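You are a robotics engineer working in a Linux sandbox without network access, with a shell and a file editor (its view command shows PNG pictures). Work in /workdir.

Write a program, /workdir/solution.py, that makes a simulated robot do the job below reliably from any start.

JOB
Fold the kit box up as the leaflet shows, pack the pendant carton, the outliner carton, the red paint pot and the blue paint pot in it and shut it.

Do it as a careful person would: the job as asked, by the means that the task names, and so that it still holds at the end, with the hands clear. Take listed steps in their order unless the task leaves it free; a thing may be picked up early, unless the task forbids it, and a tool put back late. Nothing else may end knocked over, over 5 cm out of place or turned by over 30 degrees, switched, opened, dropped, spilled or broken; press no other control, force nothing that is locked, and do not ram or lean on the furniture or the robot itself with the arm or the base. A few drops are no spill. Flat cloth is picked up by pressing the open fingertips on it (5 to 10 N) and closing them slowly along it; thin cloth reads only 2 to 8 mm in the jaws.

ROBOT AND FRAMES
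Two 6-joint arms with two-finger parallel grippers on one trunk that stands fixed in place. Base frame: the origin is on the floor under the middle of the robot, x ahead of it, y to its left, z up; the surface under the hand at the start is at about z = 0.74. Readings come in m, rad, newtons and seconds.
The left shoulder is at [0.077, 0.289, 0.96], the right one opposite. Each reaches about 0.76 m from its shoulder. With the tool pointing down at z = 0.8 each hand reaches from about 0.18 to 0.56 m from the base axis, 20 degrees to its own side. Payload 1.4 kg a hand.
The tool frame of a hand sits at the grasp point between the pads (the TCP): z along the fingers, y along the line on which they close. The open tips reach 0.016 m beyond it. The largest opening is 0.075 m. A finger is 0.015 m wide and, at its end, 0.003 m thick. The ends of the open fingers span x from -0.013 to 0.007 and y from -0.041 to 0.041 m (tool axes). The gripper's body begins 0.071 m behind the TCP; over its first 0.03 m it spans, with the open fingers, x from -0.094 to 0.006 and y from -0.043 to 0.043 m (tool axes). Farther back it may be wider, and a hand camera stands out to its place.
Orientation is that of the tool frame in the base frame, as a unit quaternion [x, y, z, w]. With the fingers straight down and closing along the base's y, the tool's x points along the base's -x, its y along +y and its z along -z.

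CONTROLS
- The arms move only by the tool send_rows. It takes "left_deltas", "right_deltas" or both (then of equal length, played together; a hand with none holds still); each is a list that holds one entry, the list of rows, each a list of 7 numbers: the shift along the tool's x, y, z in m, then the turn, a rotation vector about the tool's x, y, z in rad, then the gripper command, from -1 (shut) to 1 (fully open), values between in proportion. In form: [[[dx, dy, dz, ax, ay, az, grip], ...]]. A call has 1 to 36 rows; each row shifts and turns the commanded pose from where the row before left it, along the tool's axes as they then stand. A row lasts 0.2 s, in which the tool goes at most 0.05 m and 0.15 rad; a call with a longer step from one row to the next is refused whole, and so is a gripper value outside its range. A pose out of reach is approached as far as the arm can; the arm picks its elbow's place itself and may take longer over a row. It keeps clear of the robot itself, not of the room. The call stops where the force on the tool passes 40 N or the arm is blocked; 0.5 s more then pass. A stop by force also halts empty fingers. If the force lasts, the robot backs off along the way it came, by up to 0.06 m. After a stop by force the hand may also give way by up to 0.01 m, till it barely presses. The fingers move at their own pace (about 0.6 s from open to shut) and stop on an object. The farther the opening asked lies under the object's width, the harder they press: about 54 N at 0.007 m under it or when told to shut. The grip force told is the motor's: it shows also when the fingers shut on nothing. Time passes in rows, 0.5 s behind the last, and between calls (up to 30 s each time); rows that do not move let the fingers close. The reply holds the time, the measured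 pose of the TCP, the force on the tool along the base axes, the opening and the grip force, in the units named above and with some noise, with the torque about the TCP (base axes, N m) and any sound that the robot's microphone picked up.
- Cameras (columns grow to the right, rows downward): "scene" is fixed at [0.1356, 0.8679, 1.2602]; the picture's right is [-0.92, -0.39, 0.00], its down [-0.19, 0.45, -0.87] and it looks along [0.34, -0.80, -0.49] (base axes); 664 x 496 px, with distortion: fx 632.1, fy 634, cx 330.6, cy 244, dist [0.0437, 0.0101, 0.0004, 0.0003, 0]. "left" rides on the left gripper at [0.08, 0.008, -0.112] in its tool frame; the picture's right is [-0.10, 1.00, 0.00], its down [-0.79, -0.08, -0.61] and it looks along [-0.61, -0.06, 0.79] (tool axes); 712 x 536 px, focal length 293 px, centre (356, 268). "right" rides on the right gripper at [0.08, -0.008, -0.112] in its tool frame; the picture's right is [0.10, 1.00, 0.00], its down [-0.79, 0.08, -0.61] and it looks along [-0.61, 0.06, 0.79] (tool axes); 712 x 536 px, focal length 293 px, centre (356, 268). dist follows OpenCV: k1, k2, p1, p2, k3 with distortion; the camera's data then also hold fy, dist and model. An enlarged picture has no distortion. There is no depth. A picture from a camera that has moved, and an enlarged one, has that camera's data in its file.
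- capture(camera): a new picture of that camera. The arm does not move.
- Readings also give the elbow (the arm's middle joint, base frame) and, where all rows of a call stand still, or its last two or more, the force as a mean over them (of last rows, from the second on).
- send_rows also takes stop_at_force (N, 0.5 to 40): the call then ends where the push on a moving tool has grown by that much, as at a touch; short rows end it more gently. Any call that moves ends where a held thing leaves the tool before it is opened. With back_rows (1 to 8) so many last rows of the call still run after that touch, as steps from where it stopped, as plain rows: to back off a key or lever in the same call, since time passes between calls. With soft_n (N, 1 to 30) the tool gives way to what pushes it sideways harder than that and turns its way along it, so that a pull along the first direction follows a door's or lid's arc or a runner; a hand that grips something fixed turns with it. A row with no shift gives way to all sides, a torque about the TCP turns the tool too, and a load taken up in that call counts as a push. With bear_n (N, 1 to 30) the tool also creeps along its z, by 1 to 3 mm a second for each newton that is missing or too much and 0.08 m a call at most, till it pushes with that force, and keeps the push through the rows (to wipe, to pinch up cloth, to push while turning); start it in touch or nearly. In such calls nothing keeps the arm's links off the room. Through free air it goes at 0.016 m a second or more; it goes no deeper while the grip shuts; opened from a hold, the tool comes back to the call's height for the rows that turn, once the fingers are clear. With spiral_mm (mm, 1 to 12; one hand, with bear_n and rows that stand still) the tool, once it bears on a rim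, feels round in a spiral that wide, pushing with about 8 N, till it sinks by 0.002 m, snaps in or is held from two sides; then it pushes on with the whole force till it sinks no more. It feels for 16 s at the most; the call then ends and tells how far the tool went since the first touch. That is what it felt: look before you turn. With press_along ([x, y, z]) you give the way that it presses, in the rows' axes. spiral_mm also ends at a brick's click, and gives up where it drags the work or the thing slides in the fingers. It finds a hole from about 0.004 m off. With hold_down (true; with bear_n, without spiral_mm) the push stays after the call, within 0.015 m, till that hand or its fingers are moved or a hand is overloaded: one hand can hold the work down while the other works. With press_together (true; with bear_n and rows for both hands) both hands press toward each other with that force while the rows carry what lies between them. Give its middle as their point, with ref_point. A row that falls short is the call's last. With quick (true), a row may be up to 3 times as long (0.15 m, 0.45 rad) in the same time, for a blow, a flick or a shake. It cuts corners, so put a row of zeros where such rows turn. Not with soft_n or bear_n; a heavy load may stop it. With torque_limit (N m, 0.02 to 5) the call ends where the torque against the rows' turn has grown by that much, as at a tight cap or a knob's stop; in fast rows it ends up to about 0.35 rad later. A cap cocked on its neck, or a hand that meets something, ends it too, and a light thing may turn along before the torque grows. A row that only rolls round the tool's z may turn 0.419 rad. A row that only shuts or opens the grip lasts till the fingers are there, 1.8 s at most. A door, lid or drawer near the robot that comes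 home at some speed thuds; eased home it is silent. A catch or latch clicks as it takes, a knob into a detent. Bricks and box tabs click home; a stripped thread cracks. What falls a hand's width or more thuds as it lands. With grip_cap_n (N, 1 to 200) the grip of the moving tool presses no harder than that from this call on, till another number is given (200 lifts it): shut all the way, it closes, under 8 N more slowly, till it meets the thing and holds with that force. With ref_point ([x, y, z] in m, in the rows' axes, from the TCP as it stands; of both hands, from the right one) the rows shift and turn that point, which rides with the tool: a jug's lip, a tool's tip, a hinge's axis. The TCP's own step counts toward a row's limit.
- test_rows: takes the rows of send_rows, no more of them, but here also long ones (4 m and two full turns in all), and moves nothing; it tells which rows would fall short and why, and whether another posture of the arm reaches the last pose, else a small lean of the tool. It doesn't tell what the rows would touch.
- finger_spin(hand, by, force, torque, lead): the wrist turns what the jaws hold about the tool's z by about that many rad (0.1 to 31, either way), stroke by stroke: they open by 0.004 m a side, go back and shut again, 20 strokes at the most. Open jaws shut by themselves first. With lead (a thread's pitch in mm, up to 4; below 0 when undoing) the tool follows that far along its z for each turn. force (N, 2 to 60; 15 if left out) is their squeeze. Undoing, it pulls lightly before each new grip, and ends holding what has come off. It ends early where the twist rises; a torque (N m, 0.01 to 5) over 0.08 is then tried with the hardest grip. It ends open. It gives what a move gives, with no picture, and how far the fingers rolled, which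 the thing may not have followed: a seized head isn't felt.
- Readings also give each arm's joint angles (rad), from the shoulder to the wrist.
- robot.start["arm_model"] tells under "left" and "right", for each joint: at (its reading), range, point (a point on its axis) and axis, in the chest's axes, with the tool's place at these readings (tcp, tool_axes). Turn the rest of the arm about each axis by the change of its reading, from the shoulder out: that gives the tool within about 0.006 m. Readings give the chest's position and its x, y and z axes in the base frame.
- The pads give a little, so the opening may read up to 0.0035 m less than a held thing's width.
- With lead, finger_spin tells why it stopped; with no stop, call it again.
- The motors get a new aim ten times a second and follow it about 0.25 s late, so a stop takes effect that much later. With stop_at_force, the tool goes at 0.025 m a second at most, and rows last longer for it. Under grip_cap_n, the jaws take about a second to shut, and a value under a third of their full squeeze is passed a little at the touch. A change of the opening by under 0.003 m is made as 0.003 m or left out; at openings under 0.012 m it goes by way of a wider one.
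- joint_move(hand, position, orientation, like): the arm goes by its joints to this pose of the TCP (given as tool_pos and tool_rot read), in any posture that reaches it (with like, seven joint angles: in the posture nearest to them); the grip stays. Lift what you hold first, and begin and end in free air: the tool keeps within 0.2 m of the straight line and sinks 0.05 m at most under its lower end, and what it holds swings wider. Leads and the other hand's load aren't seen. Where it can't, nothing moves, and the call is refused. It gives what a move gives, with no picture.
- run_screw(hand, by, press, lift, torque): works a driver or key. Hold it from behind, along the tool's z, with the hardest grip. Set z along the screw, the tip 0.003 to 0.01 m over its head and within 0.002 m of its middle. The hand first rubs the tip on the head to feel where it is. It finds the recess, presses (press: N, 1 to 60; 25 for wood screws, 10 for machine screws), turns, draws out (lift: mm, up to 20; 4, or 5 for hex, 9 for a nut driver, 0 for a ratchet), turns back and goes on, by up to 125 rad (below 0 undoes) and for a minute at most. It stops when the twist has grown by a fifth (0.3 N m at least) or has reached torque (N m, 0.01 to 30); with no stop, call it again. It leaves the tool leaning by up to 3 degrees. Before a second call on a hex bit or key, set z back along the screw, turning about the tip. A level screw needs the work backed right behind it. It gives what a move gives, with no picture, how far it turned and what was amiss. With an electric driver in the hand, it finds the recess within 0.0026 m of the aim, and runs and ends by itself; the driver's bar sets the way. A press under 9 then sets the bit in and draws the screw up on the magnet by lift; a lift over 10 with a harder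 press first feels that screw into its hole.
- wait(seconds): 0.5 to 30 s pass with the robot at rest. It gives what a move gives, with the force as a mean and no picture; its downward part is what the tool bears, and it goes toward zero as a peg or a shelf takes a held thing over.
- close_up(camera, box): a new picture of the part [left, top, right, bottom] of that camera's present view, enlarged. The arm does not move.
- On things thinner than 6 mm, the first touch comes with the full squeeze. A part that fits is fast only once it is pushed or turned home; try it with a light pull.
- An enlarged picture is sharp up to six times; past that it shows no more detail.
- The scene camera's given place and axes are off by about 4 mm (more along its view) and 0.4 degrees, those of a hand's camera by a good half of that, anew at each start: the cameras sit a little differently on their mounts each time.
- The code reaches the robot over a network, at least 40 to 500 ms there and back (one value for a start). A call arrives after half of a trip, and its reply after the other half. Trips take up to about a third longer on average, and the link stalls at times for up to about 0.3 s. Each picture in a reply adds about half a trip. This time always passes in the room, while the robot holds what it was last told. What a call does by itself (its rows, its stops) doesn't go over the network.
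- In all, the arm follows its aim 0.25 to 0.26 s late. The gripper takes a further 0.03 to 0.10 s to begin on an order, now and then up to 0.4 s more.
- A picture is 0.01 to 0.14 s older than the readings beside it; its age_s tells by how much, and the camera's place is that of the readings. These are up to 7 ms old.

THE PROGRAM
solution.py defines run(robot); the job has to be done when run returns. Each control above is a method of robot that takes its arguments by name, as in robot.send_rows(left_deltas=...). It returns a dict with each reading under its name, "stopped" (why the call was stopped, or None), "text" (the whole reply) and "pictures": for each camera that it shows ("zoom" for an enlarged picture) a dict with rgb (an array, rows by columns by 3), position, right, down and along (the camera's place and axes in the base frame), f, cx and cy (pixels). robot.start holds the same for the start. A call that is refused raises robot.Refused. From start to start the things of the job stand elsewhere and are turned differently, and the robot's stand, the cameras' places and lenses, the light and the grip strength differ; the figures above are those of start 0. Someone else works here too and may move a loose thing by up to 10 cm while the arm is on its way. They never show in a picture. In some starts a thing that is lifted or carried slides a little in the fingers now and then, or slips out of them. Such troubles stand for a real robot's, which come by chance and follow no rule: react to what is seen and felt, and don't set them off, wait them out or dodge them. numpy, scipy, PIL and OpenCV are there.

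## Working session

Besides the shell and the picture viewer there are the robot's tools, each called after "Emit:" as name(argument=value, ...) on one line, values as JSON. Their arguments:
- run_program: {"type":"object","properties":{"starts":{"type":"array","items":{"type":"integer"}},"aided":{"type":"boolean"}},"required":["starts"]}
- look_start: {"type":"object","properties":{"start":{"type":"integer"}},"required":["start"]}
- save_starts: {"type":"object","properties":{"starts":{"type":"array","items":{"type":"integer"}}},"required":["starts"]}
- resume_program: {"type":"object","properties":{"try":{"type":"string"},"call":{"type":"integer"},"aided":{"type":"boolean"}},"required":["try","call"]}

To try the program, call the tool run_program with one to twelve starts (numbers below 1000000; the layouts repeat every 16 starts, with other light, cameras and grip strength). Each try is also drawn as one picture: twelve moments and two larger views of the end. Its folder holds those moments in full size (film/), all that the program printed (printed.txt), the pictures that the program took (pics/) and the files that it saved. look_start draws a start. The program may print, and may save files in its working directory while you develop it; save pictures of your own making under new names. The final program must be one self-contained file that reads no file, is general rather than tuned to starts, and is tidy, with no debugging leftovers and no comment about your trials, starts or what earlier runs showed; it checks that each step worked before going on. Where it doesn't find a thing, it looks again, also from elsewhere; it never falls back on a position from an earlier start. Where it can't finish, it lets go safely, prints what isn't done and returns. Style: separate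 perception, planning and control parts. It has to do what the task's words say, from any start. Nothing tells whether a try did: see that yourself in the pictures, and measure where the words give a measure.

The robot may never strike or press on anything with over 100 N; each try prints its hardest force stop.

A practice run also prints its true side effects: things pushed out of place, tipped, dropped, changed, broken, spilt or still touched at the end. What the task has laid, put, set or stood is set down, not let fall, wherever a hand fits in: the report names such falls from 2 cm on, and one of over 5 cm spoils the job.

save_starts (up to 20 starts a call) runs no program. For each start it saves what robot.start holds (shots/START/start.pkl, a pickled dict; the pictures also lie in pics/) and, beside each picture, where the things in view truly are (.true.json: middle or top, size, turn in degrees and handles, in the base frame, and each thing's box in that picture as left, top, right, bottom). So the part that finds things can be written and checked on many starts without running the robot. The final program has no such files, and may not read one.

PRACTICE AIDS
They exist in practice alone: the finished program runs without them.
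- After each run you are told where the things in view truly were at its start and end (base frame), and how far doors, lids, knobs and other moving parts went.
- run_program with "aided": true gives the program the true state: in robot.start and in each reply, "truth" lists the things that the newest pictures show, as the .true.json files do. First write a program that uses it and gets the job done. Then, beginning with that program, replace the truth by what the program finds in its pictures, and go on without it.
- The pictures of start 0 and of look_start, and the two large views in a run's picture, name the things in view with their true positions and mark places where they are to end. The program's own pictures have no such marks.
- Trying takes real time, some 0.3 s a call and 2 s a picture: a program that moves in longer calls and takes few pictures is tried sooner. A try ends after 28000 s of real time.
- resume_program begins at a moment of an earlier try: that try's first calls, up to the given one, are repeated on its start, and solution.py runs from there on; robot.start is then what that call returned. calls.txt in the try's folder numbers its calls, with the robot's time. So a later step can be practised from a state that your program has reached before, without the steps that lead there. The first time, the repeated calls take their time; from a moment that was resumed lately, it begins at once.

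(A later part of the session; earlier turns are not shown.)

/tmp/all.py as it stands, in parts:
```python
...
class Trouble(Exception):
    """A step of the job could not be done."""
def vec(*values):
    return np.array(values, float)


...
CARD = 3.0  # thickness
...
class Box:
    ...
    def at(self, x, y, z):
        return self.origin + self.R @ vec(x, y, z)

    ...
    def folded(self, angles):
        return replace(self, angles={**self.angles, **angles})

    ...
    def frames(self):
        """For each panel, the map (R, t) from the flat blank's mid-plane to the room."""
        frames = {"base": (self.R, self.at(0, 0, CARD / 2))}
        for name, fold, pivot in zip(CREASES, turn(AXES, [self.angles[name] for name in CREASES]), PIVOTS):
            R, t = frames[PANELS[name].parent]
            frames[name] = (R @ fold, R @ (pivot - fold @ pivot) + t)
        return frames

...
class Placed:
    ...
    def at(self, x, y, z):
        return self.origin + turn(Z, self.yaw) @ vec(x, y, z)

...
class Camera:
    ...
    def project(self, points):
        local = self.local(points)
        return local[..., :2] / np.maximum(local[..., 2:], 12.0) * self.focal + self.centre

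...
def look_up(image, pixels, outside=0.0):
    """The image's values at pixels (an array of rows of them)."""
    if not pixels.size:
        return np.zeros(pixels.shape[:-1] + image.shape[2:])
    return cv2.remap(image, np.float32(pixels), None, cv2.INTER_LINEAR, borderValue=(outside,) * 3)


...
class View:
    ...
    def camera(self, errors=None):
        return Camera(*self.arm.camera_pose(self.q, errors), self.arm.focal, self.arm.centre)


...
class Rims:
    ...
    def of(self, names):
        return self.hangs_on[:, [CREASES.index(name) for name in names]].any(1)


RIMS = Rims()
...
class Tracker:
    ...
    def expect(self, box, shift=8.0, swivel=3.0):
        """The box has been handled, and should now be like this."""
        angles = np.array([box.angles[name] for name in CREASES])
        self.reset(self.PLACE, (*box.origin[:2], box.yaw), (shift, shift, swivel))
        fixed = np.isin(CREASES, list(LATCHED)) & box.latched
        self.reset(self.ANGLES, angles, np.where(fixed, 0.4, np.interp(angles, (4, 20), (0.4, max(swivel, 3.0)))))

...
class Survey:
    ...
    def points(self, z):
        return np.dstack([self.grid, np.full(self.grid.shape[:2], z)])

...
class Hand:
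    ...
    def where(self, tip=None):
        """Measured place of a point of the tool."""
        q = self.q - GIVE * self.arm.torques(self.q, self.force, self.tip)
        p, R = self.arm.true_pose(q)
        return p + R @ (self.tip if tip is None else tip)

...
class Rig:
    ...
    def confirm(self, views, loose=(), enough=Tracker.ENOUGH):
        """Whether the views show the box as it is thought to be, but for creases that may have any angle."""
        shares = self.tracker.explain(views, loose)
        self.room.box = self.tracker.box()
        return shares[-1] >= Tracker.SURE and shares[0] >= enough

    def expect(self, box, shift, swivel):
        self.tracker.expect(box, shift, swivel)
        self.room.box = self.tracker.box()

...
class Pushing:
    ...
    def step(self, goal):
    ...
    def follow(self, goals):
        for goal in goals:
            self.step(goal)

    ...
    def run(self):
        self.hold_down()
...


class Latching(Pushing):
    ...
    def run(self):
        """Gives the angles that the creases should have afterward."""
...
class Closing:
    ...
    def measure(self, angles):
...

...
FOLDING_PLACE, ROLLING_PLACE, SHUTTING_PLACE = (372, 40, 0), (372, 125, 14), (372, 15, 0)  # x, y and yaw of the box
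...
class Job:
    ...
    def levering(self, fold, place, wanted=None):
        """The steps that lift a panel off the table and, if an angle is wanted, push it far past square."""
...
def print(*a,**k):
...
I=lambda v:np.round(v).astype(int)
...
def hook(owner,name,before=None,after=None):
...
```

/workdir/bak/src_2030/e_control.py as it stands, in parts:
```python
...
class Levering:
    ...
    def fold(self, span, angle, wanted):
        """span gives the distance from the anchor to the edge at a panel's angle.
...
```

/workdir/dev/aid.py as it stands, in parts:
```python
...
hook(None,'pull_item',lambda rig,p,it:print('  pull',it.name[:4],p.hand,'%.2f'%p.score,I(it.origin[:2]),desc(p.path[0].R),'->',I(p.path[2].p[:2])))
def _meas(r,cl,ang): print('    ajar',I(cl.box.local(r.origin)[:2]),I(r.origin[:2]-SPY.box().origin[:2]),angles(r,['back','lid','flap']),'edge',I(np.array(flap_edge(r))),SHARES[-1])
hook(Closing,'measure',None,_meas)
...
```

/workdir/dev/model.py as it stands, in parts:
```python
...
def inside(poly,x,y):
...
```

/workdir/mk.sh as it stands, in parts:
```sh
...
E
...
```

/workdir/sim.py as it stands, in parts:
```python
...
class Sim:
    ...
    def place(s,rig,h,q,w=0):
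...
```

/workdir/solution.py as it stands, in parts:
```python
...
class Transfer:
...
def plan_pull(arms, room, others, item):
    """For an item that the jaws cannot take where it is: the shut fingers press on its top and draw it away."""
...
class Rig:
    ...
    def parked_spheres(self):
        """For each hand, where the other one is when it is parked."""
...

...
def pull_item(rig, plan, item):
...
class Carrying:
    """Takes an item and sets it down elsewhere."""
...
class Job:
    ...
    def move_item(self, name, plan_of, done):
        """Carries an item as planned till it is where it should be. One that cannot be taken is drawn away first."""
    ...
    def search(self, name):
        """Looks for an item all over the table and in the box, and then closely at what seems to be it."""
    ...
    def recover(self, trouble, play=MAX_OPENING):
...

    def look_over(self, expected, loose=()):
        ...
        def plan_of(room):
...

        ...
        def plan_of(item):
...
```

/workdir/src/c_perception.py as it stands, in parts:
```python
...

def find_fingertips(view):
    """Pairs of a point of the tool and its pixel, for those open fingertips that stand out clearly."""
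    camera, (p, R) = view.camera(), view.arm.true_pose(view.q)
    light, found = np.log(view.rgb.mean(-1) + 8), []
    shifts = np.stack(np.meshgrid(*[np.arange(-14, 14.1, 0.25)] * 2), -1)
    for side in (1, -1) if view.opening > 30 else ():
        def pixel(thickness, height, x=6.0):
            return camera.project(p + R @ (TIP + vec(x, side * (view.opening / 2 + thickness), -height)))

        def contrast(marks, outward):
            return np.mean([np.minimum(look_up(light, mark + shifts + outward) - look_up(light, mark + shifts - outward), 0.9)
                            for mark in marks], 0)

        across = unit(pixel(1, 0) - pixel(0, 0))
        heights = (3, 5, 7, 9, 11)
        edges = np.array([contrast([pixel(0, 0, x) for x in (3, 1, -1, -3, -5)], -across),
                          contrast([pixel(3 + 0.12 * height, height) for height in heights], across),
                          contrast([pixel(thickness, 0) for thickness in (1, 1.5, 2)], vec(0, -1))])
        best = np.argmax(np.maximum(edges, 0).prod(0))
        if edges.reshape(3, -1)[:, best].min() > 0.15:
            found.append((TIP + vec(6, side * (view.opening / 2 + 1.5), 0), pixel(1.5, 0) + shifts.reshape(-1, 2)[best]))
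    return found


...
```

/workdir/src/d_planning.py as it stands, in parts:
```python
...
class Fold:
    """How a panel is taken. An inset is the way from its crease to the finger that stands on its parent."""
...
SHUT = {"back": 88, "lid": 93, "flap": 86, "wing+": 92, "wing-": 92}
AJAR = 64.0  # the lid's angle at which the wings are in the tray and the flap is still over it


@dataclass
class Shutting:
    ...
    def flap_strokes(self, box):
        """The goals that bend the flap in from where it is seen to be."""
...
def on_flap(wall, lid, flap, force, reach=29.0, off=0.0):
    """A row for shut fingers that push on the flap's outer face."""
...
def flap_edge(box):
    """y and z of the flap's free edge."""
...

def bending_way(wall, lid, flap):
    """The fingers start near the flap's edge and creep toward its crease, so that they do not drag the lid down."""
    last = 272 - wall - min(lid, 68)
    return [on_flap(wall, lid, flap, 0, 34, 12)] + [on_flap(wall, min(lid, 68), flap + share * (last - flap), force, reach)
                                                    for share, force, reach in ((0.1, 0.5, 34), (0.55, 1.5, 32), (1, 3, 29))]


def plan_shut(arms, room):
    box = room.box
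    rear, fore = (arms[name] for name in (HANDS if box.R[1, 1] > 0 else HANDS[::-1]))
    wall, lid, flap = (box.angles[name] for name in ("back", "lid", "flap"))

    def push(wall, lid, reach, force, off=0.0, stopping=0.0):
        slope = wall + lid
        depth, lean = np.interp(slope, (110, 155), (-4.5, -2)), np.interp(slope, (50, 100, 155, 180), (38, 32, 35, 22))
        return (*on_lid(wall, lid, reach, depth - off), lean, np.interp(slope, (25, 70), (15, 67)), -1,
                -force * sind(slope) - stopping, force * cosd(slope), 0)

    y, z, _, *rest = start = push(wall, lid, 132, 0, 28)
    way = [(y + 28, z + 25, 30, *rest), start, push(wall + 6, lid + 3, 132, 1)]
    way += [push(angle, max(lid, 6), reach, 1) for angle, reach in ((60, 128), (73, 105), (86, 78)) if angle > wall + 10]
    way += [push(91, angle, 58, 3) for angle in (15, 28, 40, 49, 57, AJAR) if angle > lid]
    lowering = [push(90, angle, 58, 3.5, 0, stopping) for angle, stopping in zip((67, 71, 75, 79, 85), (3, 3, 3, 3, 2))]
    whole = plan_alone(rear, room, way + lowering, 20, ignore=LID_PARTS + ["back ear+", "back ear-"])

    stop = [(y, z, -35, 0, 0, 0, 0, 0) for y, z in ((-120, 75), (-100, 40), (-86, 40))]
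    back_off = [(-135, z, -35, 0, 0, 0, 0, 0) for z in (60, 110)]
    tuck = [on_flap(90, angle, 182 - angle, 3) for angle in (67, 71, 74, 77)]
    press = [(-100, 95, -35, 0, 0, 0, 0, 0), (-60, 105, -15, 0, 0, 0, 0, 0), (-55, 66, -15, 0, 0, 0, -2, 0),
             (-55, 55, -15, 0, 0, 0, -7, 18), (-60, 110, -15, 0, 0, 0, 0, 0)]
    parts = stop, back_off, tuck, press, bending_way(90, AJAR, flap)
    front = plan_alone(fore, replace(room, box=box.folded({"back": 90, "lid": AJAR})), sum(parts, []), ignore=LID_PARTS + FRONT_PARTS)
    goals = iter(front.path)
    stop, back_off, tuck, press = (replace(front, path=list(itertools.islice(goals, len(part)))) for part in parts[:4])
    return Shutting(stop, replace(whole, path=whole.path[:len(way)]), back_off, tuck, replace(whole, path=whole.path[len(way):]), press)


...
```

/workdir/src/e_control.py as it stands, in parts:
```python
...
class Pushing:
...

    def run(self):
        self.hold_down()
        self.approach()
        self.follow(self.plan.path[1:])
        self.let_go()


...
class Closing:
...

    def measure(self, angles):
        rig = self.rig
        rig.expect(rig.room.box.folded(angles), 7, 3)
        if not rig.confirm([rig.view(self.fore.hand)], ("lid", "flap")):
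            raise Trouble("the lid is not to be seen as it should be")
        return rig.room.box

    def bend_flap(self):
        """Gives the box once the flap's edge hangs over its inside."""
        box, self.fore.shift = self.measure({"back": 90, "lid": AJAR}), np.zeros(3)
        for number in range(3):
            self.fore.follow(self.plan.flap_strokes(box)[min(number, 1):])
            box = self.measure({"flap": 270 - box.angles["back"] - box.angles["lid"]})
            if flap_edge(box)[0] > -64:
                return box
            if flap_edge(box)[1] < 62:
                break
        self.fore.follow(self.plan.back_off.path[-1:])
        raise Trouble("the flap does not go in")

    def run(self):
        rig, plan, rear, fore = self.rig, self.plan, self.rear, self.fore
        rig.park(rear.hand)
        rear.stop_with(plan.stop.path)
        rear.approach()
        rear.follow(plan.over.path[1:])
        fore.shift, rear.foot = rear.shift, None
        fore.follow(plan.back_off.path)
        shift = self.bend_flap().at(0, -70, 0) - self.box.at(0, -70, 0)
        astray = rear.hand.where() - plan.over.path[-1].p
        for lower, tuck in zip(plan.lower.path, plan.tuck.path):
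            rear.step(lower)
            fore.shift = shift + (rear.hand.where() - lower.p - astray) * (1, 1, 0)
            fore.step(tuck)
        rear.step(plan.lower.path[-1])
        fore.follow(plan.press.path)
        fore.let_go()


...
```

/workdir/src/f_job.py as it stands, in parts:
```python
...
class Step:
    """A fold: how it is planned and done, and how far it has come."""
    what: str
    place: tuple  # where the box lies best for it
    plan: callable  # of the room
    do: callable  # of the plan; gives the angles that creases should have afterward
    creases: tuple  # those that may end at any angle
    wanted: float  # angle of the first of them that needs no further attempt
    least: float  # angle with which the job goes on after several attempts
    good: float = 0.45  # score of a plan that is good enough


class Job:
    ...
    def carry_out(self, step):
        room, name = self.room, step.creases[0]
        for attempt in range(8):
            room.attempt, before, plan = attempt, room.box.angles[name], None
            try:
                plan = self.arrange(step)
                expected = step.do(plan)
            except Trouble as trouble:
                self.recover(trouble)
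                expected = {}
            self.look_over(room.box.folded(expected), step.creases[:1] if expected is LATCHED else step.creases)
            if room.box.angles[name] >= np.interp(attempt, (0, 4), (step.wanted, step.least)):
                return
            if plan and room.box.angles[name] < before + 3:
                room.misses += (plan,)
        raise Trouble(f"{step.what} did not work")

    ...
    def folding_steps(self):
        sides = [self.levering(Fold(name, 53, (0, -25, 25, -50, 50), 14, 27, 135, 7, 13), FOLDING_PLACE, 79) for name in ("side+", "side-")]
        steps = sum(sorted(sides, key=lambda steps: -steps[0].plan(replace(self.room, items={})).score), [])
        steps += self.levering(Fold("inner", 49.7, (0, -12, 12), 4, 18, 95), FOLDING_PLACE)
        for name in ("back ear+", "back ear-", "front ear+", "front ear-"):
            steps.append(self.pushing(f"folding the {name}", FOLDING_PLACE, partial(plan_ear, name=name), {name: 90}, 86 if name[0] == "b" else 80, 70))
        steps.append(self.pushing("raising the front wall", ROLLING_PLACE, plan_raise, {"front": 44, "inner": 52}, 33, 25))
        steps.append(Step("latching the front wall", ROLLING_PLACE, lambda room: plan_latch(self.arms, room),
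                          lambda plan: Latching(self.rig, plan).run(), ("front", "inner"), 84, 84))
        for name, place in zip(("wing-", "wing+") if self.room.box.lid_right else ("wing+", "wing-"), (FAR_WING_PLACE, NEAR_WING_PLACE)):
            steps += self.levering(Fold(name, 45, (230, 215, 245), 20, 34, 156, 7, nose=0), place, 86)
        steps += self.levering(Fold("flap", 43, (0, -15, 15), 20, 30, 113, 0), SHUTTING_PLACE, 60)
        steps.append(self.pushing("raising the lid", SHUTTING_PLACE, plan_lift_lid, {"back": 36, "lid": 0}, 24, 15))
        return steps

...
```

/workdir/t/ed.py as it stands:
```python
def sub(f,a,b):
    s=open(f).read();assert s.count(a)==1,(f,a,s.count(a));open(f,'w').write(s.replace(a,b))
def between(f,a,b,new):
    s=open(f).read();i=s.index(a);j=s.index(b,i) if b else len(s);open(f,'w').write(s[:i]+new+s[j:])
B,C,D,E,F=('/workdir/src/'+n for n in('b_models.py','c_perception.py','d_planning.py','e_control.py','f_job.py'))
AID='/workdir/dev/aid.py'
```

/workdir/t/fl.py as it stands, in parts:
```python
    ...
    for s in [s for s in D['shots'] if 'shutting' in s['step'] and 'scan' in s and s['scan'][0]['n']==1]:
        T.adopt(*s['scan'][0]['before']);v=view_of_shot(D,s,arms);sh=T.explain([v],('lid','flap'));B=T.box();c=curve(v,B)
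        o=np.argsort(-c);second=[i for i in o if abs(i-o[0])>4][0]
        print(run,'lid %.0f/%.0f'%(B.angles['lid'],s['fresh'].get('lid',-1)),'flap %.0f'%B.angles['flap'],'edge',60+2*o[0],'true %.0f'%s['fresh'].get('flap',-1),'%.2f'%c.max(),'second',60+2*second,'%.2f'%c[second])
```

```bash
cd /workdir/t && cat > e64d.py <<'E'
from ed import *
sub(C,'''def find_fingertips(view):''','''def measure_flap(view, box):
    """The angle of the flap, from its rim against the dark inside of the box."""
    rim = RIMS.of(["flap"]) & (RIMS.outward[:, 1] > -0.5) & RIMS.straight
    across = RIMS.points[rim] + vec(-2, 3)[:, None, None] * RIMS.outward[rim]
    tone = np.log(np.minimum(view.rgb[..., 0], 1.3 * view.rgb[..., 1]) + 10)

    def contrast(angle):
        R, t = box.folded({"flap": angle}).frames()["flap"]
        pixels = view.camera().project(across @ R[:, :2].T + t - CARD / 2 * R[:, 2])
        return np.mean(np.clip(np.subtract(*look_up(tone, pixels)), -0.2, 0.7) * look_up(view.free, pixels).min(0))

    angles = np.arange(60, 136)
    contrasts = np.array([contrast(angle) for angle in angles])
    return np.median(angles[contrasts >= contrasts.max() - 0.04])


def find_fingertips(view):''')
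sub(D,"AJAR = 64.0","AJAR = 59.0")
between(D,'def bending_way(','def plan_shut(','''def bending_way(wall, lid, flap):
    """The fingers start near the flap's edge and creep toward its crease, as they drag the lid down a little."""
    lowest = max(min(lid + 7, 70), lid)
    last = min(279 - wall - lowest, 123)
    return [on_flap(wall, lid, flap, 0, 34, 12)] + [
        on_flap(wall, lid + share * (lowest - lid), flap + share * (last - flap), force, reach)
        for share, force, reach in ((0.1, 0.5, 34), (0.55, 1.5, 31), (1, 3, 27))]


''')
sub(D,"for angle in (15, 28, 40, 49, 57, AJAR) if angle > lid]","for angle in (15, 28, 40, 50, AJAR) if angle > lid]")
sub(D,"""    lowering = [push(90, angle, 58, 3.5, 0, stopping) for angle, stopping in zip((67, 71, 75, 79, 85), (3, 3, 3, 3, 2))]
""","""    lowering = [push(90, angle, 58, 3.5, 0, 3) for angle in LOWERING] + [push(90, 85, 58, 3.5, 0, 2)]
""")
sub(D,"""    tuck = [on_flap(90, angle, 182 - angle, 3) for angle in (67, 71, 74, 77)]
""","""    tuck = [on_flap(90, angle, 183 - angle, 3, 27) for angle in np.interp(LOWERING, (63, 79), (66, 77))]
""")
sub(D,"""is still over it
""","""is still over it
LOWERING = 63, 67, 71, 75, 79  # its angles while the flap is tucked in
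""")
between(E,'    def measure(self, angles):','    def run(self):\n        rig, plan, rear','''    def measure(self, angles):
        """Gives the view, after the box was fitted to it."""
        rig = self.rig
        rig.expect(rig.room.box.folded(angles), 7, 3)
        view = rig.view(self.fore.hand)
        if not rig.confirm([view], ("lid", "flap")):
            raise Trouble("the lid is not to be seen as it should be")
        return view

    def bend_flap(self):
        """Gives the box once the flap's edge hangs over its inside."""
        room, self.fore.shift = self.rig.room, np.zeros(3)
        self.measure({"back": 90, "lid": AJAR})
        strokes = self.plan.flap_strokes(room.box)
        for limit in (-67, -69, -71):
            self.fore.follow(strokes)
            view = self.measure({"flap": 265 - room.box.angles["back"] - room.box.angles["lid"]})
            box = room.box.folded({"flap": measure_flap(view, room.box)})
            if flap_edge(box)[0] > limit:
                return box
            strokes = self.plan.flap_strokes(box)[-1:]
        self.fore.follow(self.plan.back_off.path[-1:])
        raise Trouble("the flap does not go in")

''')
sub(E,'''        shift = self.bend_flap().at(0, -70, 0) - self.box.at(0, -70, 0)
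        astray = rear.hand.where() - plan.over.path[-1].p
        for lower, tuck in zip(plan.lower.path, plan.tuck.path):
            rear.step(lower)
            fore.shift = shift + (rear.hand.where() - lower.p - astray) * (1, 1, 0)
            fore.step(tuck)
''','''        box = self.bend_flap()
        shift, astray = box.at(0, -70, 0) - self.box.at(0, -70, 0), rear.hand.where() - plan.over.path[-1].p
        for angle, lower, tuck in zip(LOWERING, plan.lower.path, plan.tuck.path):
            rear.step(lower)
            fore.shift = shift + (rear.hand.where() - lower.p - astray) * (1, 1, 0)
            if angle > box.angles["lid"] - 3:
                fore.step(tuck)
''')
sub(AID,"""def _meas(r,cl,ang): print(""","""def _mf(r,v,B): print('    flap %.0f'%r,'edge',I(np.array(flap_edge(B.folded({'flap':r})))))
hook(None,'measure_flap',None,_mf)
def _meas(r,cl,ang): r=cl.rig.room.box;print(""")
# a step that is needless is skipped; the sides are checked once more before the ears
sub(F,'''    good: float = 0.45  # score of a plan that is good enough
''','''    good: float = 0.45  # score of a plan that is good enough
    needless: float = np.inf  # angle with which it is left out
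''')
sub(F,'''        room, name = self.room, step.creases[0]
        for attempt in range(8):
''','''        room, name = self.room, step.creases[0]
        if room.box.angles[name] >= step.needless:
            return
        for attempt in range(8):
''')
sub(F,'''        steps += self.levering(Fold("inner", 49.7, (0, -12, 12), 4, 18, 95), FOLDING_PLACE)
''','''        steps += self.levering(Fold("inner", 49.7, (0, -12, 12), 4, 18, 95), FOLDING_PLACE)
        steps += [replace(fold, what=f"checking the {fold.creases[0]}", needless=78) for _, fold in sides]
''')
E
python3 e64d.py; cd ..; sed -n '/^def plan_shut/,/^# --- Moving the box/p' src/d_planning.py | head -5; cat t/fl.py | sed 's/c=curve(v,B)/c=curve(v,B);mf=measure_flap(v,B)/; s/60+2\*o\[0\],/60+2*o[0],mf,/; s/+glob.glob(.\/workdir\/runs\/06\[0-2\]_\*.)//' > t/fl2.py; python3 t/fl2.py | awk 'NR%2==0'
```

```text
def plan_shut(arms, room):
    box = room.box
    rear, fore = (arms[name] for name in (HANDS if box.R[1, 1] > 0 else HANDS[::-1]))
    wall, lid, flap = (box.angles[name] for name in ("back", "lid", "flap"))

063_start10 lid 63/63 flap 66 edge 70 75.5 true 64 0.65 second 80 0.61
063_start10 lid 71/73 flap 117 edge 100 99.0 true 98 0.70 second 122 0.27
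063_start16 lid 65/64 flap 60 edge 68 75.5 true 60 0.62 second 78 0.59
063_start16 lid 74/74 flap 116 edge 100 98.5 true 100 0.70 second 120 0.28
063_start18 lid 66/65 flap 63 edge 80 74.5 true 65 0.58 second 68 0.58
063_start18 lid 71/71 flap 115 edge 108 110.0 true 112 0.70 second 120 0.31
063_start19 lid 68/68 flap 64 edge 62 69.5 true 62 0.65 second 72 0.65
063_start19 lid 74/74 flap 112 edge 100 99.5 true 101 0.70 second 114 0.30
063_start20 lid 65/65 flap 67 edge 70 71.5 true 64 0.65 second 60 0.64
063_start20 lid 71/72 flap 115 edge 100 101.5 true 103 0.70 second 114 0.31
063_start21 lid 61/61 flap 64 edge 68 78.5 true 63 0.62 second 78 0.58
063_start21 lid 68/68 flap 119 edge 110 112.0 true 113 0.70 second 122 0.30
063_start22 lid 65/63 flap 54 edge 64 78.0 true 54 0.61 second 74 0.59
063_start22 lid 75/75 flap 117 edge 90 91.0 true 92 0.70 second 106 0.21
063_start23 lid 65/65 flap 58 edge 60 74.0 true 59 0.63 second 70 0.60
063_start23 lid 70/70 flap 115 edge 108 109.0 true 110 0.70 second 120 0.31
063_start25 lid 64/62 flap 62 edge 68 77.0 true 62 0.61 second 80 0.57
063_start25 lid 74/74 flap 117 edge 94 93.0 true 95 0.70 second 120 0.24
063_start26 lid 62/63 flap 62 edge 64 71.0 true 60 0.58 second 74 0.56
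063_start26 lid 68/71 flap 117 edge 112 111.5 true 109 0.69 second 122 0.30
063_start27 lid 65/65 flap 62 edge 66 72.5 true 59 0.66 second 76 0.62
063_start27 lid 71/74 flap 114 edge 108 107.0 true 105 0.70 second 118 0.30
```

```bash
cd /workdir/t && cat > e64e.py <<'E'
from ed import *
between(F,'    def move_item(self, name','    def search(self','''    def move_item(self, name, plan_of, done):
        """Carries an item as planned till it is where it should be. One that cannot be taken is drawn away first,
        and one that fell is set down properly even if it fell into its place."""
        rig, room, fallen = self.rig, self.room, False
        for _ in range(8):
            item = room.items[name]
            carry = plan_of(item) if fallen or not done(item) else Transfer()
            if carry.score <= 0 and done(item):
                return
            pull = None if carry.score > 0 else plan_pull(self.arms, room, rig.parked_spheres(), item)
            try:
                if pull is None:
                    Carrying(rig, carry).run()
                elif pull.score > 0:
                    pull_item(rig, pull, item)
                else:
                    raise Trouble(f"no hand can get at the {name}")
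                fallen = False
            except Trouble as trouble:
                room.attempt, fallen = room.attempt + 1, name not in room.items
                self.recover(trouble, 12)
                self.look_over(room.box)
                self.search(name)
        raise Trouble(f"the {name} could not be put where it belongs")

''')
E
python3 e64e.py; cd ..; for s in 18 22 23; do grep -B4 -A9 "not in the jaws" runs/063_start$s/log.txt | cut -c1-150; echo; done; ./mk.sh '' && python3 -c "
import ast;ast.parse(open('solution.py').read())"
```

```text
== packing the pendant carton (call 786, t 1971, real 923)
  carry pend right 1.38 [ 515 -252] (-30 -21,12) -> [346  52 743] (90 -0,-24)
    seen (array([ 2, -1]), np.int64(2)) w68.1 true [-4 -1  0] 0
STOP 794 stopped in row 8 (right hand): the held thing left the tool; the commanded pose is now the
Trying again: the pendant carton is not in the jaws
  box [370  17] 0 [ 6 -2]  | 91 92
    regain right [ 3.  7. -2. -0.  3.  3.]
    seen (array([-1,  3]), np.int64(0)) w0.0 true [-7  3  0] 0
  carry pend right 1.36 [ 514 -252] (60 -12,-21) -> [345  52 743] (90 -0,-24)
    seen (array([1, 0]), np.int64(2)) w67.9 true [-6  0  0] 0
    seen (array([4, 2]), np.int64(-2)) w59.8 true [-5  1  0] 0
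== packing the outliner carton (call 841, t 2083, real 970)
  carry outl right 1.26 [ 425 -318] (70 -8,-22) -> [405  48 743] (90 -0,-24)
    seen (array([ 3, -6]), np.int64(-2)) w44.9 true [ 0 -6  0] 0

  box [368  15] 0 [-2  2] top=78/86 inner=101/93 be+=89/84 | 96[0] 91 93
== packing the pendant carton (call 957, t 2365, real 1124)
  carry pend right 1.36 [ 593 -240] (-40 -18,15) -> [343  49 743] (90 -0,-24)
    seen (array([-3, -2]), np.int64(-2)) w68.3 true [-1 -3  0] 0
Trying again: the pendant carton is not in the jaws
  box [367  14] 0 [-3  1] top=78/86 inner=101/93 be+=90/84 | 92 93
    seen (array([-1,  2]), np.int64(-2)) w0.0 true [3 0 0] 0
  carry pend right 1.34 [ 532 -244] (48 -16,-18) -> [342  48 743] (90 -0,-24)
    seen (array([1, 2]), np.int64(0)) w67.9 true [ 4 -2  0] 0
    seen (array([1, 0]), np.int64(0)) w59.8 true [ 1 -3  0] 0
== packing the outliner carton (call 1013, t 2482, real 1165)
  carry outl right 1.30 [ 392 -192] (40 -18,-15) -> [401  44 743] (90 -0,-24)
    seen (array([-4, -6]), np.int64(0)) w44.9 true [-3 -3  0] 0
    seen (array([4, 2]), np.int64(0)) w36.1 true [ 2 -1  0] 0

    seen (array([2, 1]), np.int64(-2)) w59.8 true [1 1 0] 0
== packing the outliner carton (call 925, t 2176, real 1028)
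  carry outl right 1.29 [ 407 -279] (0 -24,-0) -> [406  46 743] (89 -0,-24)
    seen (array([-3, -3]), np.int64(-4)) w45.0 true [-4 -3  0] 0
Trying again: the outliner carton is not in the jaws
  box [372  14] -1 [ 0 -4]  | 93[0] 91 93
    seen (array([-1,  3]), np.int64(-2)) w0.0 true [-2  1  0] 0
  carry outl right 1.29 [ 490 -237] (-2 -24,1) -> [406  44 743] (89 -0,-24)
    seen (array([0, 0]), np.int64(-2)) w43.7 true [-1 -2  0] 0
    seen (array([-1,  0]), np.int64(0)) w35.7 true [1 1 0] 0
== packing the red paint pot (call 980, t 2281, real 1075)
  carry red  right 1.47 [ 352 -339] (30 -10,-6) -> [344 -13 743] (60 -6,-10)
    seen (array([ 2, -5]), np.int64(0)) w54.6 true [ 0 -1  0] 0
    seen (array([4, 2]), np.int64(-30)) w46.8 true [0 3 0] 0
```

Emit:
run_program(starts=[28,29,30,31,32,33,34,35,36,37,38,40], aided=true)

```text
start 28: the program ran to its end; ended at 1751 s after 727 calls; force stops 2, the hardest at 40 N; side effects: none; picture: runs/064_start28/film.png
truly, at the start (base frame, m): kit box middle [0.388, 0.133, 0.741], turned -33.0 degrees; pendant carton middle [0.377, -0.26, 0.75], turned 34.0 degrees; kit box inside top [0.389, 0.134, 0.743], turned -33.0 degrees; outliner carton middle [0.569, -0.236, 0.75], turned -131.0 degrees; red paint pot middle [0.358, -0.175, 0.752], turned -16.0 degrees; blue paint pot middle [0.285, -0.202, 0.752], turned -153.0 degrees; kit box left front ear middle [0.243, 0.099, 0.741], turned to -0.0 degrees (shut 90.0, open 0.0); kit box wall top middle [0.312, 0.017, 0.741], turned to -0.0 degrees (shut 90.0, open 0.0); kit box front wall middle [0.328, 0.042, 0.741], turned to -0.0 degrees (shut 90.0, open 0.0); kit box inner wall middle [0.296, -0.007, 0.741], turned to 0.0 degrees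 (shut 90.0, open 0.0); kit box left side middle [0.301, 0.189, 0.741], turned to -0.0 degrees (shut 90.0, open 0.0); kit box right front ear middle [0.415, -0.014, 0.741], turned to -0.0 degrees (shut 90.0, open 0.0); kit box right side middle [0.474, 0.076, 0.741], turned to -0.0 degrees (shut 90.0, open 0.0); kit box left back ear middle [0.36, 0.279, 0.741], turned to 0.0 degrees (shut 90.0, open 0.0); kit box back wall middle [0.447, 0.223, 0.741], turned to -0.0 degrees (shut 90.0, open 0.0); kit box right back ear middle [0.533, 0.167, 0.741], turned to 0.0 degrees (shut 90.0, open 0.0)
truly, at the end (base frame, m): kit box middle [0.386, 0.017, 0.742], turned -4.0 degrees; pendant carton middle [0.377, -0.26, 0.75], turned 34.0 degrees; kit box inside top [0.386, 0.019, 0.743], turned -4.0 degrees; outliner carton middle [0.569, -0.236, 0.75], turned -131.0 degrees; red paint pot middle [0.409, -0.339, 0.752], turned -16.0 degrees; blue paint pot middle [0.285, -0.202, 0.752], turned -153.0 degrees; kit box left lid wing middle [0.307, 0.237, 0.742], turned to 0.5 degrees (shut 90.0, open 0.0); kit box lid flap middle [0.405, 0.326, 0.742], turned to 0.4 degrees (shut 90.0, open 0.0); kit box lid middle [0.399, 0.228, 0.741], turned to 0.0 degrees (shut 90.0, open 0.0); kit box right lid wing middle [0.469, 0.227, 0.762], turned to 95.0 degrees (shut 90.0, open 0.0); kit box left back ear middle [0.343, 0.096, 0.769], turned to 95.0 degrees (shut 90.0, open 0.0); kit box back wall middle [0.393, 0.125, 0.742], turned to -0.0 degrees (shut 90.0, open 0.0); kit box wall top middle [0.381, -0.061, 0.795], turned to 83.9 degrees (shut 90.0, open 0.0); kit box right back ear middle [0.438, 0.093, 0.769], turned to 89.1 degrees (shut 90.0, open 0.0); kit box front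 wall middle [0.381, -0.064, 0.768], turned to 89.5 degrees (shut 90.0, open 0.0); kit box inner wall middle [0.381, -0.057, 0.769], turned to 95.2 degrees (shut 90.0, open 0.0)
truly, parts that move: kit box left front ear turns from 90 (shut) to 0 (open) degrees: -0 at the start, -6.5 to 144.8 on the way, 89.6 at the end; kit box wall top turns from 90 (shut) to 0 (open) degrees: -0 at the start, -1.4 to 86 on the way, 83.9 at the end; kit box front wall turns from 90 (shut) to 0 (open) degrees: -0 at the start, -0.3 to 90.7 on the way, 89.5 at the end; kit box inner wall turns from 90 (shut) to 0 (open) degrees: 0 at the start, -0.1 to 124.5 on the way, 95.2 at the end; kit box left side turns from 90 (shut) to 0 (open) degrees: -0 at the start, -0 to 137.8 on the way, 89 at the end; kit box right front ear turns from 90 (shut) to 0 (open) degrees: -0 at the start, -3.2 to 143.4 on the way, 89.6 at the end; kit box right side turns from 90 (shut) to 0 (open) degrees: -0 at the start, -0 to 136.1 on the way, 88.9 at the end; kit box left back ear turns from 90 (shut) to 0 (open) degrees: 0 at the start, -6.5 to 159.7 on the way, 95 at the end

start 29: the program ran to its end; ended at 2440 s after 1026 calls; force stops 0; side effects: none; picture: runs/064_start29/film.png
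truly, at the start (base frame, m): kit box middle [0.481, -0.054, 0.741], turned 10.0 degrees; pendant carton middle [0.617, -0.298, 0.75], turned -176.0 degrees; kit box inside top [0.481, -0.053, 0.743], turned 10.0 degrees; outliner carton middle [0.444, -0.366, 0.75], turned 154.0 degrees; red paint pot middle [0.59, -0.379, 0.752], turned -123.0 degrees; blue paint pot middle [0.356, -0.256, 0.752], turned -105.0 degrees; kit box left back ear middle [0.361, 0.033, 0.741], turned to 0.0 degrees (shut 90.0, open 0.0); kit box left side middle [0.38, -0.072, 0.741], turned to -0.0 degrees (shut 90.0, open 0.0); kit box left lid wing middle [0.353, 0.141, 0.741], turned to 0.0 degrees (shut 90.0, open 0.0); kit box left front ear middle [0.399, -0.178, 0.741], turned to -0.0 degrees (shut 90.0, open 0.0); kit box back wall middle [0.462, 0.052, 0.741], turned to -0.0 degrees (shut 90.0, open 0.0); kit box inner wall middle [0.511, -0.219, 0.741], turned to -0.0 degrees (shut 90.0, open 0.0); kit box wall top middle [0.506, -0.19, 0.741], turned to -0.0 degrees (shut 90.0, open 0.0); kit box lid middle [0.444, 0.154, 0.741], turned to 0.0 degrees (shut 90.0, open 0.0); kit box front wall middle [0.501, -0.161, 0.741], turned to -0.0 degrees (shut 90.0, open 0.0); kit box right back ear middle [0.564, 0.07, 0.741], turned to 0.0 degrees (shut 90.0, open 0.0)
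truly, at the end (base frame, m): kit box middle [0.366, 0.021, 0.741], turned -1.0 degrees; kit box left back ear middle [0.321, 0.1, 0.768], turned to 89.9 degrees (shut 90.0, open 0.0); kit box back wall middle [0.368, 0.103, 0.768], turned to 89.2 degrees (shut 90.0, open 0.0); kit box wall top middle [0.364, -0.058, 0.795], turned to 82.5 degrees (shut 90.0, open 0.0); kit box front wall middle [0.364, -0.061, 0.768], turned to 89.5 degrees (shut 90.0, open 0.0); kit box inner wall middle [0.364, -0.054, 0.769], turned to 96.7 degrees (shut 90.0, open 0.0); kit box lid middle [0.366, 0.027, 0.791], turned to 93.2 degrees (shut 90.0, open 0.0); kit box left lid wing middle [0.296, 0.026, 0.771], turned to 96.4 degrees (shut 90.0, open 0.0); kit box left side middle [0.289, 0.023, 0.768], turned to 89.6 degrees (shut 90.0, open 0.0); kit box right side middle [0.443, 0.019, 0.768], turned to 89.6 degrees (shut 90.0, open 0.0); red rosebud middle [0.581, 0.64, 0.806], turned -90.0 degrees
truly, parts that move: kit box left back ear turns from 90 (shut) to 0 (open) degrees: 0 at the start, -5.7 to 155.3 on the way, 89.9 at the end; kit box left side turns from 90 (shut) to 0 (open) degrees: -0 at the start, -0 to 137.4 on the way, 89.6 at the end; kit box left lid wing turns from 90 (shut) to 0 (open) degrees: 0 at the start, 0 to 161 on the way, 96.4 at the end; kit box left front ear turns from 90 (shut) to 0 (open) degrees: -0 at the start, -5.8 to 157.5 on the way, 89.6 at the end; kit box back wall turns from 90 (shut) to 0 (open) degrees: -0 at the start, -1.7 to 90.5 on the way, 89.2 at the end; kit box inner wall turns from 90 (shut) to 0 (open) degrees: -0 at the start, -0.1 to 124.9 on the way, 96.7 at the end; kit box wall top turns from 90 (shut) to 0 (open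) degrees: -0 at the start, -0.1 to 85.2 on the way, 82.5 at the end; kit box lid turns from 90 (shut) to 0 (open) degrees: 0 at the start, -0.7 to 93.3 on the way, 93.2 at the end

start 30: the program ran to its end; ended at 2957 s after 1056 calls; force stops 0; side effects: none; picture: runs/064_start30/film.png
truly, at the start (base frame, m): kit box middle [0.343, 0.113, 0.741], turned -29.0 degrees; pendant carton middle [0.319, -0.325, 0.75], turned 14.0 degrees; kit box inside top [0.344, 0.114, 0.743], turned -29.0 degrees; outliner carton middle [0.483, -0.174, 0.75], turned 30.0 degrees; red paint pot middle [0.24, -0.16, 0.752], turned -21.0 degrees; blue paint pot middle [0.243, -0.253, 0.752], turned -8.0 degrees; kit box front wall middle [0.29, 0.018, 0.741], turned to -0.0 degrees (shut 90.0, open 0.0); kit box wall top middle [0.275, -0.008, 0.741], turned to -0.0 degrees (shut 90.0, open 0.0); kit box inner wall middle [0.261, -0.034, 0.741], turned to -0.0 degrees (shut 90.0, open 0.0); kit box left front ear middle [0.2, 0.069, 0.741], turned to -0.0 degrees (shut 90.0, open 0.0); kit box right front ear middle [0.38, -0.031, 0.741], turned to -0.0 degrees (shut 90.0, open 0.0); kit box left side middle [0.253, 0.163, 0.741], turned to -0.0 degrees (shut 90.0, open 0.0); kit box right side middle [0.433, 0.062, 0.741], turned to -0.0 degrees (shut 90.0, open 0.0); kit box back wall middle [0.396, 0.207, 0.741], turned to -0.0 degrees (shut 90.0, open 0.0); kit box left back ear middle [0.306, 0.257, 0.741], turned to 0.0 degrees (shut 90.0, open 0.0); kit box right back ear middle [0.485, 0.156, 0.741], turned to 0.0 degrees (shut 90.0, open 0.0)
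truly, at the end (base frame, m): kit box left back ear middle [0.32, 0.092, 0.768], turned to 89.6 degrees (shut 90.0, open 0.0); kit box back wall middle [0.367, 0.095, 0.768], turned to 89.3 degrees (shut 90.0, open 0.0); kit box wall top middle [0.365, -0.066, 0.795], turned to 77.3 degrees (shut 90.0, open 0.0); kit box front wall middle [0.365, -0.069, 0.768], turned to 89.6 degrees (shut 90.0, open 0.0); kit box inner wall middle [0.365, -0.062, 0.77], turned to 101.7 degrees (shut 90.0, open 0.0); kit box lid middle [0.366, 0.018, 0.791], turned to 93.2 degrees (shut 90.0, open 0.0); kit box left lid wing middle [0.297, 0.017, 0.771], turned to 97.0 degrees (shut 90.0, open 0.0); kit box left side middle [0.29, 0.014, 0.768], turned to 89.6 degrees (shut 90.0, open 0.0); kit box right side middle [0.443, 0.012, 0.768], turned to 89.6 degrees (shut 90.0, open 0.0); cream rosebud middle [0.4, 0.739, 0.806], turned -90.0 degrees
truly, parts that move: kit box front wall turns from 90 (shut) to 0 (open) degrees: -0 at the start, -0.3 to 91.3 on the way, 89.6 at the end; kit box wall top turns from 90 (shut) to 0 (open) degrees: -0 at the start, -0.3 to 79.9 on the way, 77.3 at the end; kit box inner wall turns from 90 (shut) to 0 (open) degrees: -0 at the start, -0.1 to 122.5 on the way, 101.7 at the end; kit box left front ear turns from 90 (shut) to 0 (open) degrees: -0 at the start, -1.3 to 155.1 on the way, 89.6 at the end; kit box right front ear turns from 90 (shut) to 0 (open) degrees: -0 at the start, -7.3 to 146.5 on the way, 89.6 at the end; kit box left side turns from 90 (shut) to 0 (open) degrees: -0 at the start, -0 to 135 on the way, 89.6 at the end; kit box right side turns from 90 (shut) to 0 (open) degrees: -0 at the start, -0 to 138.2 on the way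, 89.6 at the end; kit box back wall turns from 90 (shut) to 0 (open) degrees: -0 at the start, -1.5 to 90.5 on the way, 89.3 at the end

start 31: the program ran to its end; ended at 2757 s after 1095 calls; force stops 0; side effects: none; picture: runs/064_start31/film.png
truly, at the start (base frame, m): kit box middle [0.491, 0.007, 0.741], turned -23.0 degrees; pendant carton middle [0.368, -0.182, 0.75], turned -115.0 degrees; kit box inside top [0.492, 0.009, 0.743], turned -23.0 degrees; outliner carton middle [0.358, -0.311, 0.75], turned -156.0 degrees; red paint pot middle [0.659, -0.175, 0.752], turned -70.0 degrees; blue paint pot middle [0.579, -0.286, 0.752], turned 83.0 degrees; kit box left side middle [0.396, 0.047, 0.741], turned to -0.0 degrees (shut 90.0, open 0.0); kit box left front ear middle [0.354, -0.052, 0.741], turned to -0.0 degrees (shut 90.0, open 0.0); kit box inner wall middle [0.426, -0.147, 0.741], turned to 0.0 degrees (shut 90.0, open 0.0); kit box wall top middle [0.437, -0.12, 0.741], turned to -0.0 degrees (shut 90.0, open 0.0); kit box left back ear middle [0.438, 0.146, 0.741], turned to 0.0 degrees (shut 90.0, open 0.0); kit box front wall middle [0.449, -0.092, 0.741], turned to -0.0 degrees (shut 90.0, open 0.0); kit box right front ear middle [0.544, -0.132, 0.741], turned to -0.0 degrees (shut 90.0, open 0.0); kit box back wall middle [0.533, 0.107, 0.741], turned to -0.0 degrees (shut 90.0, open 0.0); kit box left lid wing middle [0.49, 0.241, 0.741], turned to 0.0 degrees (shut 90.0, open 0.0); kit box right side middle [0.586, -0.033, 0.741], turned to -0.0 degrees (shut 90.0, open 0.0)
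truly, at the end (base frame, m): kit box middle [0.378, 0.013, 0.741], turned -2.0 degrees; kit box back wall middle [0.381, 0.096, 0.768], turned to 87.8 degrees (shut 90.0, open 0.0); kit box wall top middle [0.374, -0.065, 0.795], turned to 77.5 degrees (shut 90.0, open 0.0); kit box front wall middle [0.374, -0.069, 0.768], turned to 89.6 degrees (shut 90.0, open 0.0); kit box inner wall middle [0.375, -0.062, 0.77], turned to 101.5 degrees (shut 90.0, open 0.0); kit box lid flap middle [0.375, -0.057, 0.766], turned to 85.2 degrees (shut 90.0, open 0.0); kit box left lid wing middle [0.307, 0.02, 0.771], turned to 94.8 degrees (shut 90.0, open 0.0); kit box lid middle [0.378, 0.02, 0.791], turned to 94.6 degrees (shut 90.0, open 0.0); kit box left side middle [0.301, 0.016, 0.768], turned to 89.7 degrees (shut 90.0, open 0.0); kit box right side middle [0.454, 0.01, 0.768], turned to 89.7 degrees (shut 90.0, open 0.0)
truly, parts that move: kit box left side turns from 90 (shut) to 0 (open) degrees: -0 at the start, -0 to 137.5 on the way, 89.7 at the end; kit box left front ear turns from 90 (shut) to 0 (open) degrees: -0 at the start, -5.8 to 147.9 on the way, 89.6 at the end; kit box inner wall turns from 90 (shut) to 0 (open) degrees: 0 at the start, 0 to 123.3 on the way, 101.5 at the end; kit box wall top turns from 90 (shut) to 0 (open) degrees: -0 at the start, -0.1 to 80.2 on the way, 77.5 at the end; kit box left back ear turns from 90 (shut) to 0 (open) degrees: 0 at the start, -5.8 to 154.6 on the way, 89.7 at the end; kit box front wall turns from 90 (shut) to 0 (open) degrees: -0 at the start, -0.4 to 91.3 on the way, 89.6 at the end; kit box right front ear turns from 90 (shut) to 0 (open) degrees: -0 at the start, -8.8 to 151.4 on the way, 89.6 at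 the end; kit box back wall turns from 90 (shut) to 0 (open) degrees: -0 at the start, -1.1 to 90.5 on the way, 87.8 at the end

start 32: the program ran to its end; ended at 2847 s after 1098 calls; force stops 0; side effects: none; picture: runs/064_start32/film.png
truly, at the start (base frame, m): kit box middle [0.39, 0.134, 0.741], turned -17.0 degrees; pendant carton middle [0.564, -0.222, 0.75], turned -150.0 degrees; kit box inside top [0.391, 0.136, 0.743], turned -17.0 degrees; outliner carton middle [0.446, -0.129, 0.75], turned -173.0 degrees; red paint pot middle [0.59, -0.005, 0.752], turned 13.0 degrees; blue paint pot middle [0.33, -0.154, 0.752], turned -10.0 degrees; kit box left front ear middle [0.261, 0.061, 0.741], turned to -0.0 degrees (shut 90.0, open 0.0); kit box left side middle [0.292, 0.164, 0.741], turned to -0.0 degrees (shut 90.0, open 0.0); kit box front wall middle [0.359, 0.031, 0.741], turned to -0.0 degrees (shut 90.0, open 0.0); kit box wall top middle [0.35, 0.002, 0.741], turned to -0.0 degrees (shut 90.0, open 0.0); kit box inner wall middle [0.342, -0.026, 0.741], turned to -0.0 degrees (shut 90.0, open 0.0); kit box right front ear middle [0.458, 0.002, 0.741], turned to -0.0 degrees (shut 90.0, open 0.0); kit box left back ear middle [0.323, 0.267, 0.741], turned to 0.0 degrees (shut 90.0, open 0.0); kit box right side middle [0.489, 0.104, 0.741], turned to -0.0 degrees (shut 90.0, open 0.0); kit box back wall middle [0.422, 0.238, 0.741], turned to -0.0 degrees (shut 90.0, open 0.0); kit box right back ear middle [0.52, 0.207, 0.741], turned to 0.0 degrees (shut 90.0, open 0.0)
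truly, at the end (base frame, m): kit box middle [0.372, 0.016, 0.741], turned -1.0 degrees; kit box left back ear middle [0.326, 0.095, 0.768], turned to 89.5 degrees (shut 90.0, open 0.0); kit box back wall middle [0.373, 0.098, 0.768], turned to 87.8 degrees (shut 90.0, open 0.0); kit box wall top middle [0.371, -0.063, 0.795], turned to 87.9 degrees (shut 90.0, open 0.0); kit box front wall middle [0.371, -0.066, 0.768], turned to 89.5 degrees (shut 90.0, open 0.0); kit box inner wall middle [0.371, -0.059, 0.769], turned to 91.3 degrees (shut 90.0, open 0.0); kit box lid flap middle [0.371, -0.055, 0.766], turned to 85.1 degrees (shut 90.0, open 0.0); kit box lid middle [0.372, 0.023, 0.791], turned to 94.7 degrees (shut 90.0, open 0.0); kit box left lid wing middle [0.302, 0.021, 0.771], turned to 95.6 degrees (shut 90.0, open 0.0); kit box left side middle [0.295, 0.017, 0.768], turned to 89.7 degrees (shut 90.0, open 0.0); kit box right side middle [0.449, 0.015, 0.768], turned to 89.7 degrees (shut 90.0, open 0.0)
truly, parts that move: kit box left front ear turns from 90 (shut) to 0 (open) degrees: -0 at the start, -3 to 148.6 on the way, 89.6 at the end; kit box left side turns from 90 (shut) to 0 (open) degrees: -0 at the start, -0 to 136 on the way, 89.7 at the end; kit box front wall turns from 90 (shut) to 0 (open) degrees: -0 at the start, -0.3 to 90.7 on the way, 89.5 at the end; kit box wall top turns from 90 (shut) to 0 (open) degrees: -0 at the start, -1.7 to 90.8 on the way, 87.9 at the end; kit box inner wall turns from 90 (shut) to 0 (open) degrees: -0 at the start, -0.1 to 123.2 on the way, 91.3 at the end; kit box right front ear turns from 90 (shut) to 0 (open) degrees: -0 at the start, -0.8 to 140.9 on the way, 89.6 at the end; kit box left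 back ear turns from 90 (shut) to 0 (open) degrees: 0 at the start, -3 to 161.9 on the way, 89.5 at the end; kit box right side turns from 90 (shut) to 0 (open) degrees: -0 at the start, -0 to 135.2 on the way, 89.7 at the end

start 33: the program ran to its end; ended at 2415 s after 939 calls; force stops 1, the hardest at 40 N; side effects: none; picture: runs/064_start33/film.png
truly, at the start (base frame, m): kit box middle [0.444, -0.022, 0.741], turned 3.0 degrees; pendant carton middle [0.312, -0.241, 0.75], turned 121.0 degrees; kit box inside top [0.444, -0.02, 0.743], turned 3.0 degrees; outliner carton middle [0.489, -0.314, 0.75], turned 147.0 degrees; red paint pot middle [0.315, -0.37, 0.752], turned -9.0 degrees; blue paint pot middle [0.598, -0.253, 0.752], turned -165.0 degrees; kit box left side middle [0.341, -0.027, 0.741], turned to -0.0 degrees (shut 90.0, open 0.0); kit box left back ear middle [0.336, 0.08, 0.741], turned to 0.0 degrees (shut 90.0, open 0.0); kit box left front ear middle [0.347, -0.135, 0.741], turned to -0.0 degrees (shut 90.0, open 0.0); kit box back wall middle [0.438, 0.086, 0.741], turned to -0.0 degrees (shut 90.0, open 0.0); kit box front wall middle [0.45, -0.13, 0.741], turned to -0.0 degrees (shut 90.0, open 0.0); kit box left lid wing middle [0.341, 0.188, 0.741], turned to 0.0 degrees (shut 90.0, open 0.0); kit box wall top middle [0.451, -0.16, 0.741], turned to -0.0 degrees (shut 90.0, open 0.0); kit box inner wall middle [0.453, -0.189, 0.741], turned to -0.0 degrees (shut 90.0, open 0.0); kit box lid middle [0.433, 0.189, 0.741], turned to 0.0 degrees (shut 90.0, open 0.0); kit box right side middle [0.547, -0.017, 0.741], turned to -0.0 degrees (shut 90.0, open 0.0)
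truly, at the end (base frame, m): kit box middle [0.376, 0.019, 0.741], turned -1.0 degrees; kit box left back ear middle [0.329, 0.098, 0.768], turned to 89.5 degrees (shut 90.0, open 0.0); kit box back wall middle [0.377, 0.102, 0.768], turned to 87.8 degrees (shut 90.0, open 0.0); kit box wall top middle [0.375, -0.059, 0.795], turned to 84.8 degrees (shut 90.0, open 0.0); kit box front wall middle [0.375, -0.062, 0.768], turned to 89.5 degrees (shut 90.0, open 0.0); kit box inner wall middle [0.375, -0.055, 0.769], turned to 94.4 degrees (shut 90.0, open 0.0); kit box lid middle [0.376, 0.027, 0.791], turned to 94.6 degrees (shut 90.0, open 0.0); kit box left lid wing middle [0.306, 0.025, 0.771], turned to 95.7 degrees (shut 90.0, open 0.0); kit box left side middle [0.299, 0.02, 0.768], turned to 89.7 degrees (shut 90.0, open 0.0); kit box right lid wing middle [0.446, 0.023, 0.771], turned to 93.7 degrees (shut 90.0, open 0.0); kit box right side middle [0.452, 0.019, 0.768], turned to 89.7 degrees (shut 90.0, open 0.0)
truly, parts that move: kit box left side turns from 90 (shut) to 0 (open) degrees: -0 at the start, -0 to 137.1 on the way, 89.7 at the end; kit box left back ear turns from 90 (shut) to 0 (open) degrees: 0 at the start, -5.1 to 154.1 on the way, 89.5 at the end; kit box left front ear turns from 90 (shut) to 0 (open) degrees: -0 at the start, -5.2 to 154.8 on the way, 89.6 at the end; kit box back wall turns from 90 (shut) to 0 (open) degrees: -0 at the start, -1.4 to 90.5 on the way, 87.8 at the end; kit box front wall turns from 90 (shut) to 0 (open) degrees: -0 at the start, -0.3 to 91.3 on the way, 89.5 at the end; kit box left lid wing turns from 90 (shut) to 0 (open) degrees: 0 at the start, 0 to 160.5 on the way, 95.7 at the end; kit box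 wall top turns from 90 (shut) to 0 (open) degrees: -0 at the start, -0.5 to 87.5 on the way, 84.8 at the end; kit box inner wall turns from 90 (shut) to 0 (open) degrees: -0 at the start, -0 to 121.5 on the way, 94.4 at the end

start 34: the program ran to its end; ended at 2196 s after 920 calls; force stops 0; side effects: none; picture: runs/064_start34/film.png
truly, at the start (base frame, m): kit box middle [0.353, 0.021, 0.741], turned 6.0 degrees; pendant carton middle [0.511, -0.253, 0.75], turned -118.0 degrees; kit box inside top [0.353, 0.023, 0.743], turned 6.0 degrees; outliner carton middle [0.425, -0.324, 0.75], turned 69.0 degrees; red paint pot middle [0.3, -0.248, 0.752], turned 129.0 degrees; blue paint pot middle [0.24, -0.404, 0.752], turned -111.0 degrees; kit box left side middle [0.25, 0.01, 0.741], turned to -0.0 degrees (shut 90.0, open 0.0); kit box left front ear middle [0.263, -0.097, 0.741], turned to -0.0 degrees (shut 90.0, open 0.0); kit box front wall middle [0.365, -0.086, 0.741], turned to -0.0 degrees (shut 90.0, open 0.0); kit box left back ear middle [0.239, 0.117, 0.741], turned to 0.0 degrees (shut 90.0, open 0.0); kit box back wall middle [0.341, 0.129, 0.741], turned to -0.0 degrees (shut 90.0, open 0.0); kit box wall top middle [0.368, -0.116, 0.741], turned to -0.0 degrees (shut 90.0, open 0.0); kit box inner wall middle [0.372, -0.145, 0.741], turned to -0.0 degrees (shut 90.0, open 0.0); kit box right side middle [0.455, 0.033, 0.741], turned to -0.0 degrees (shut 90.0, open 0.0); kit box right front ear middle [0.467, -0.074, 0.741], turned to -0.0 degrees (shut 90.0, open 0.0); kit box right back ear middle [0.443, 0.14, 0.741], turned to 0.0 degrees (shut 90.0, open 0.0)
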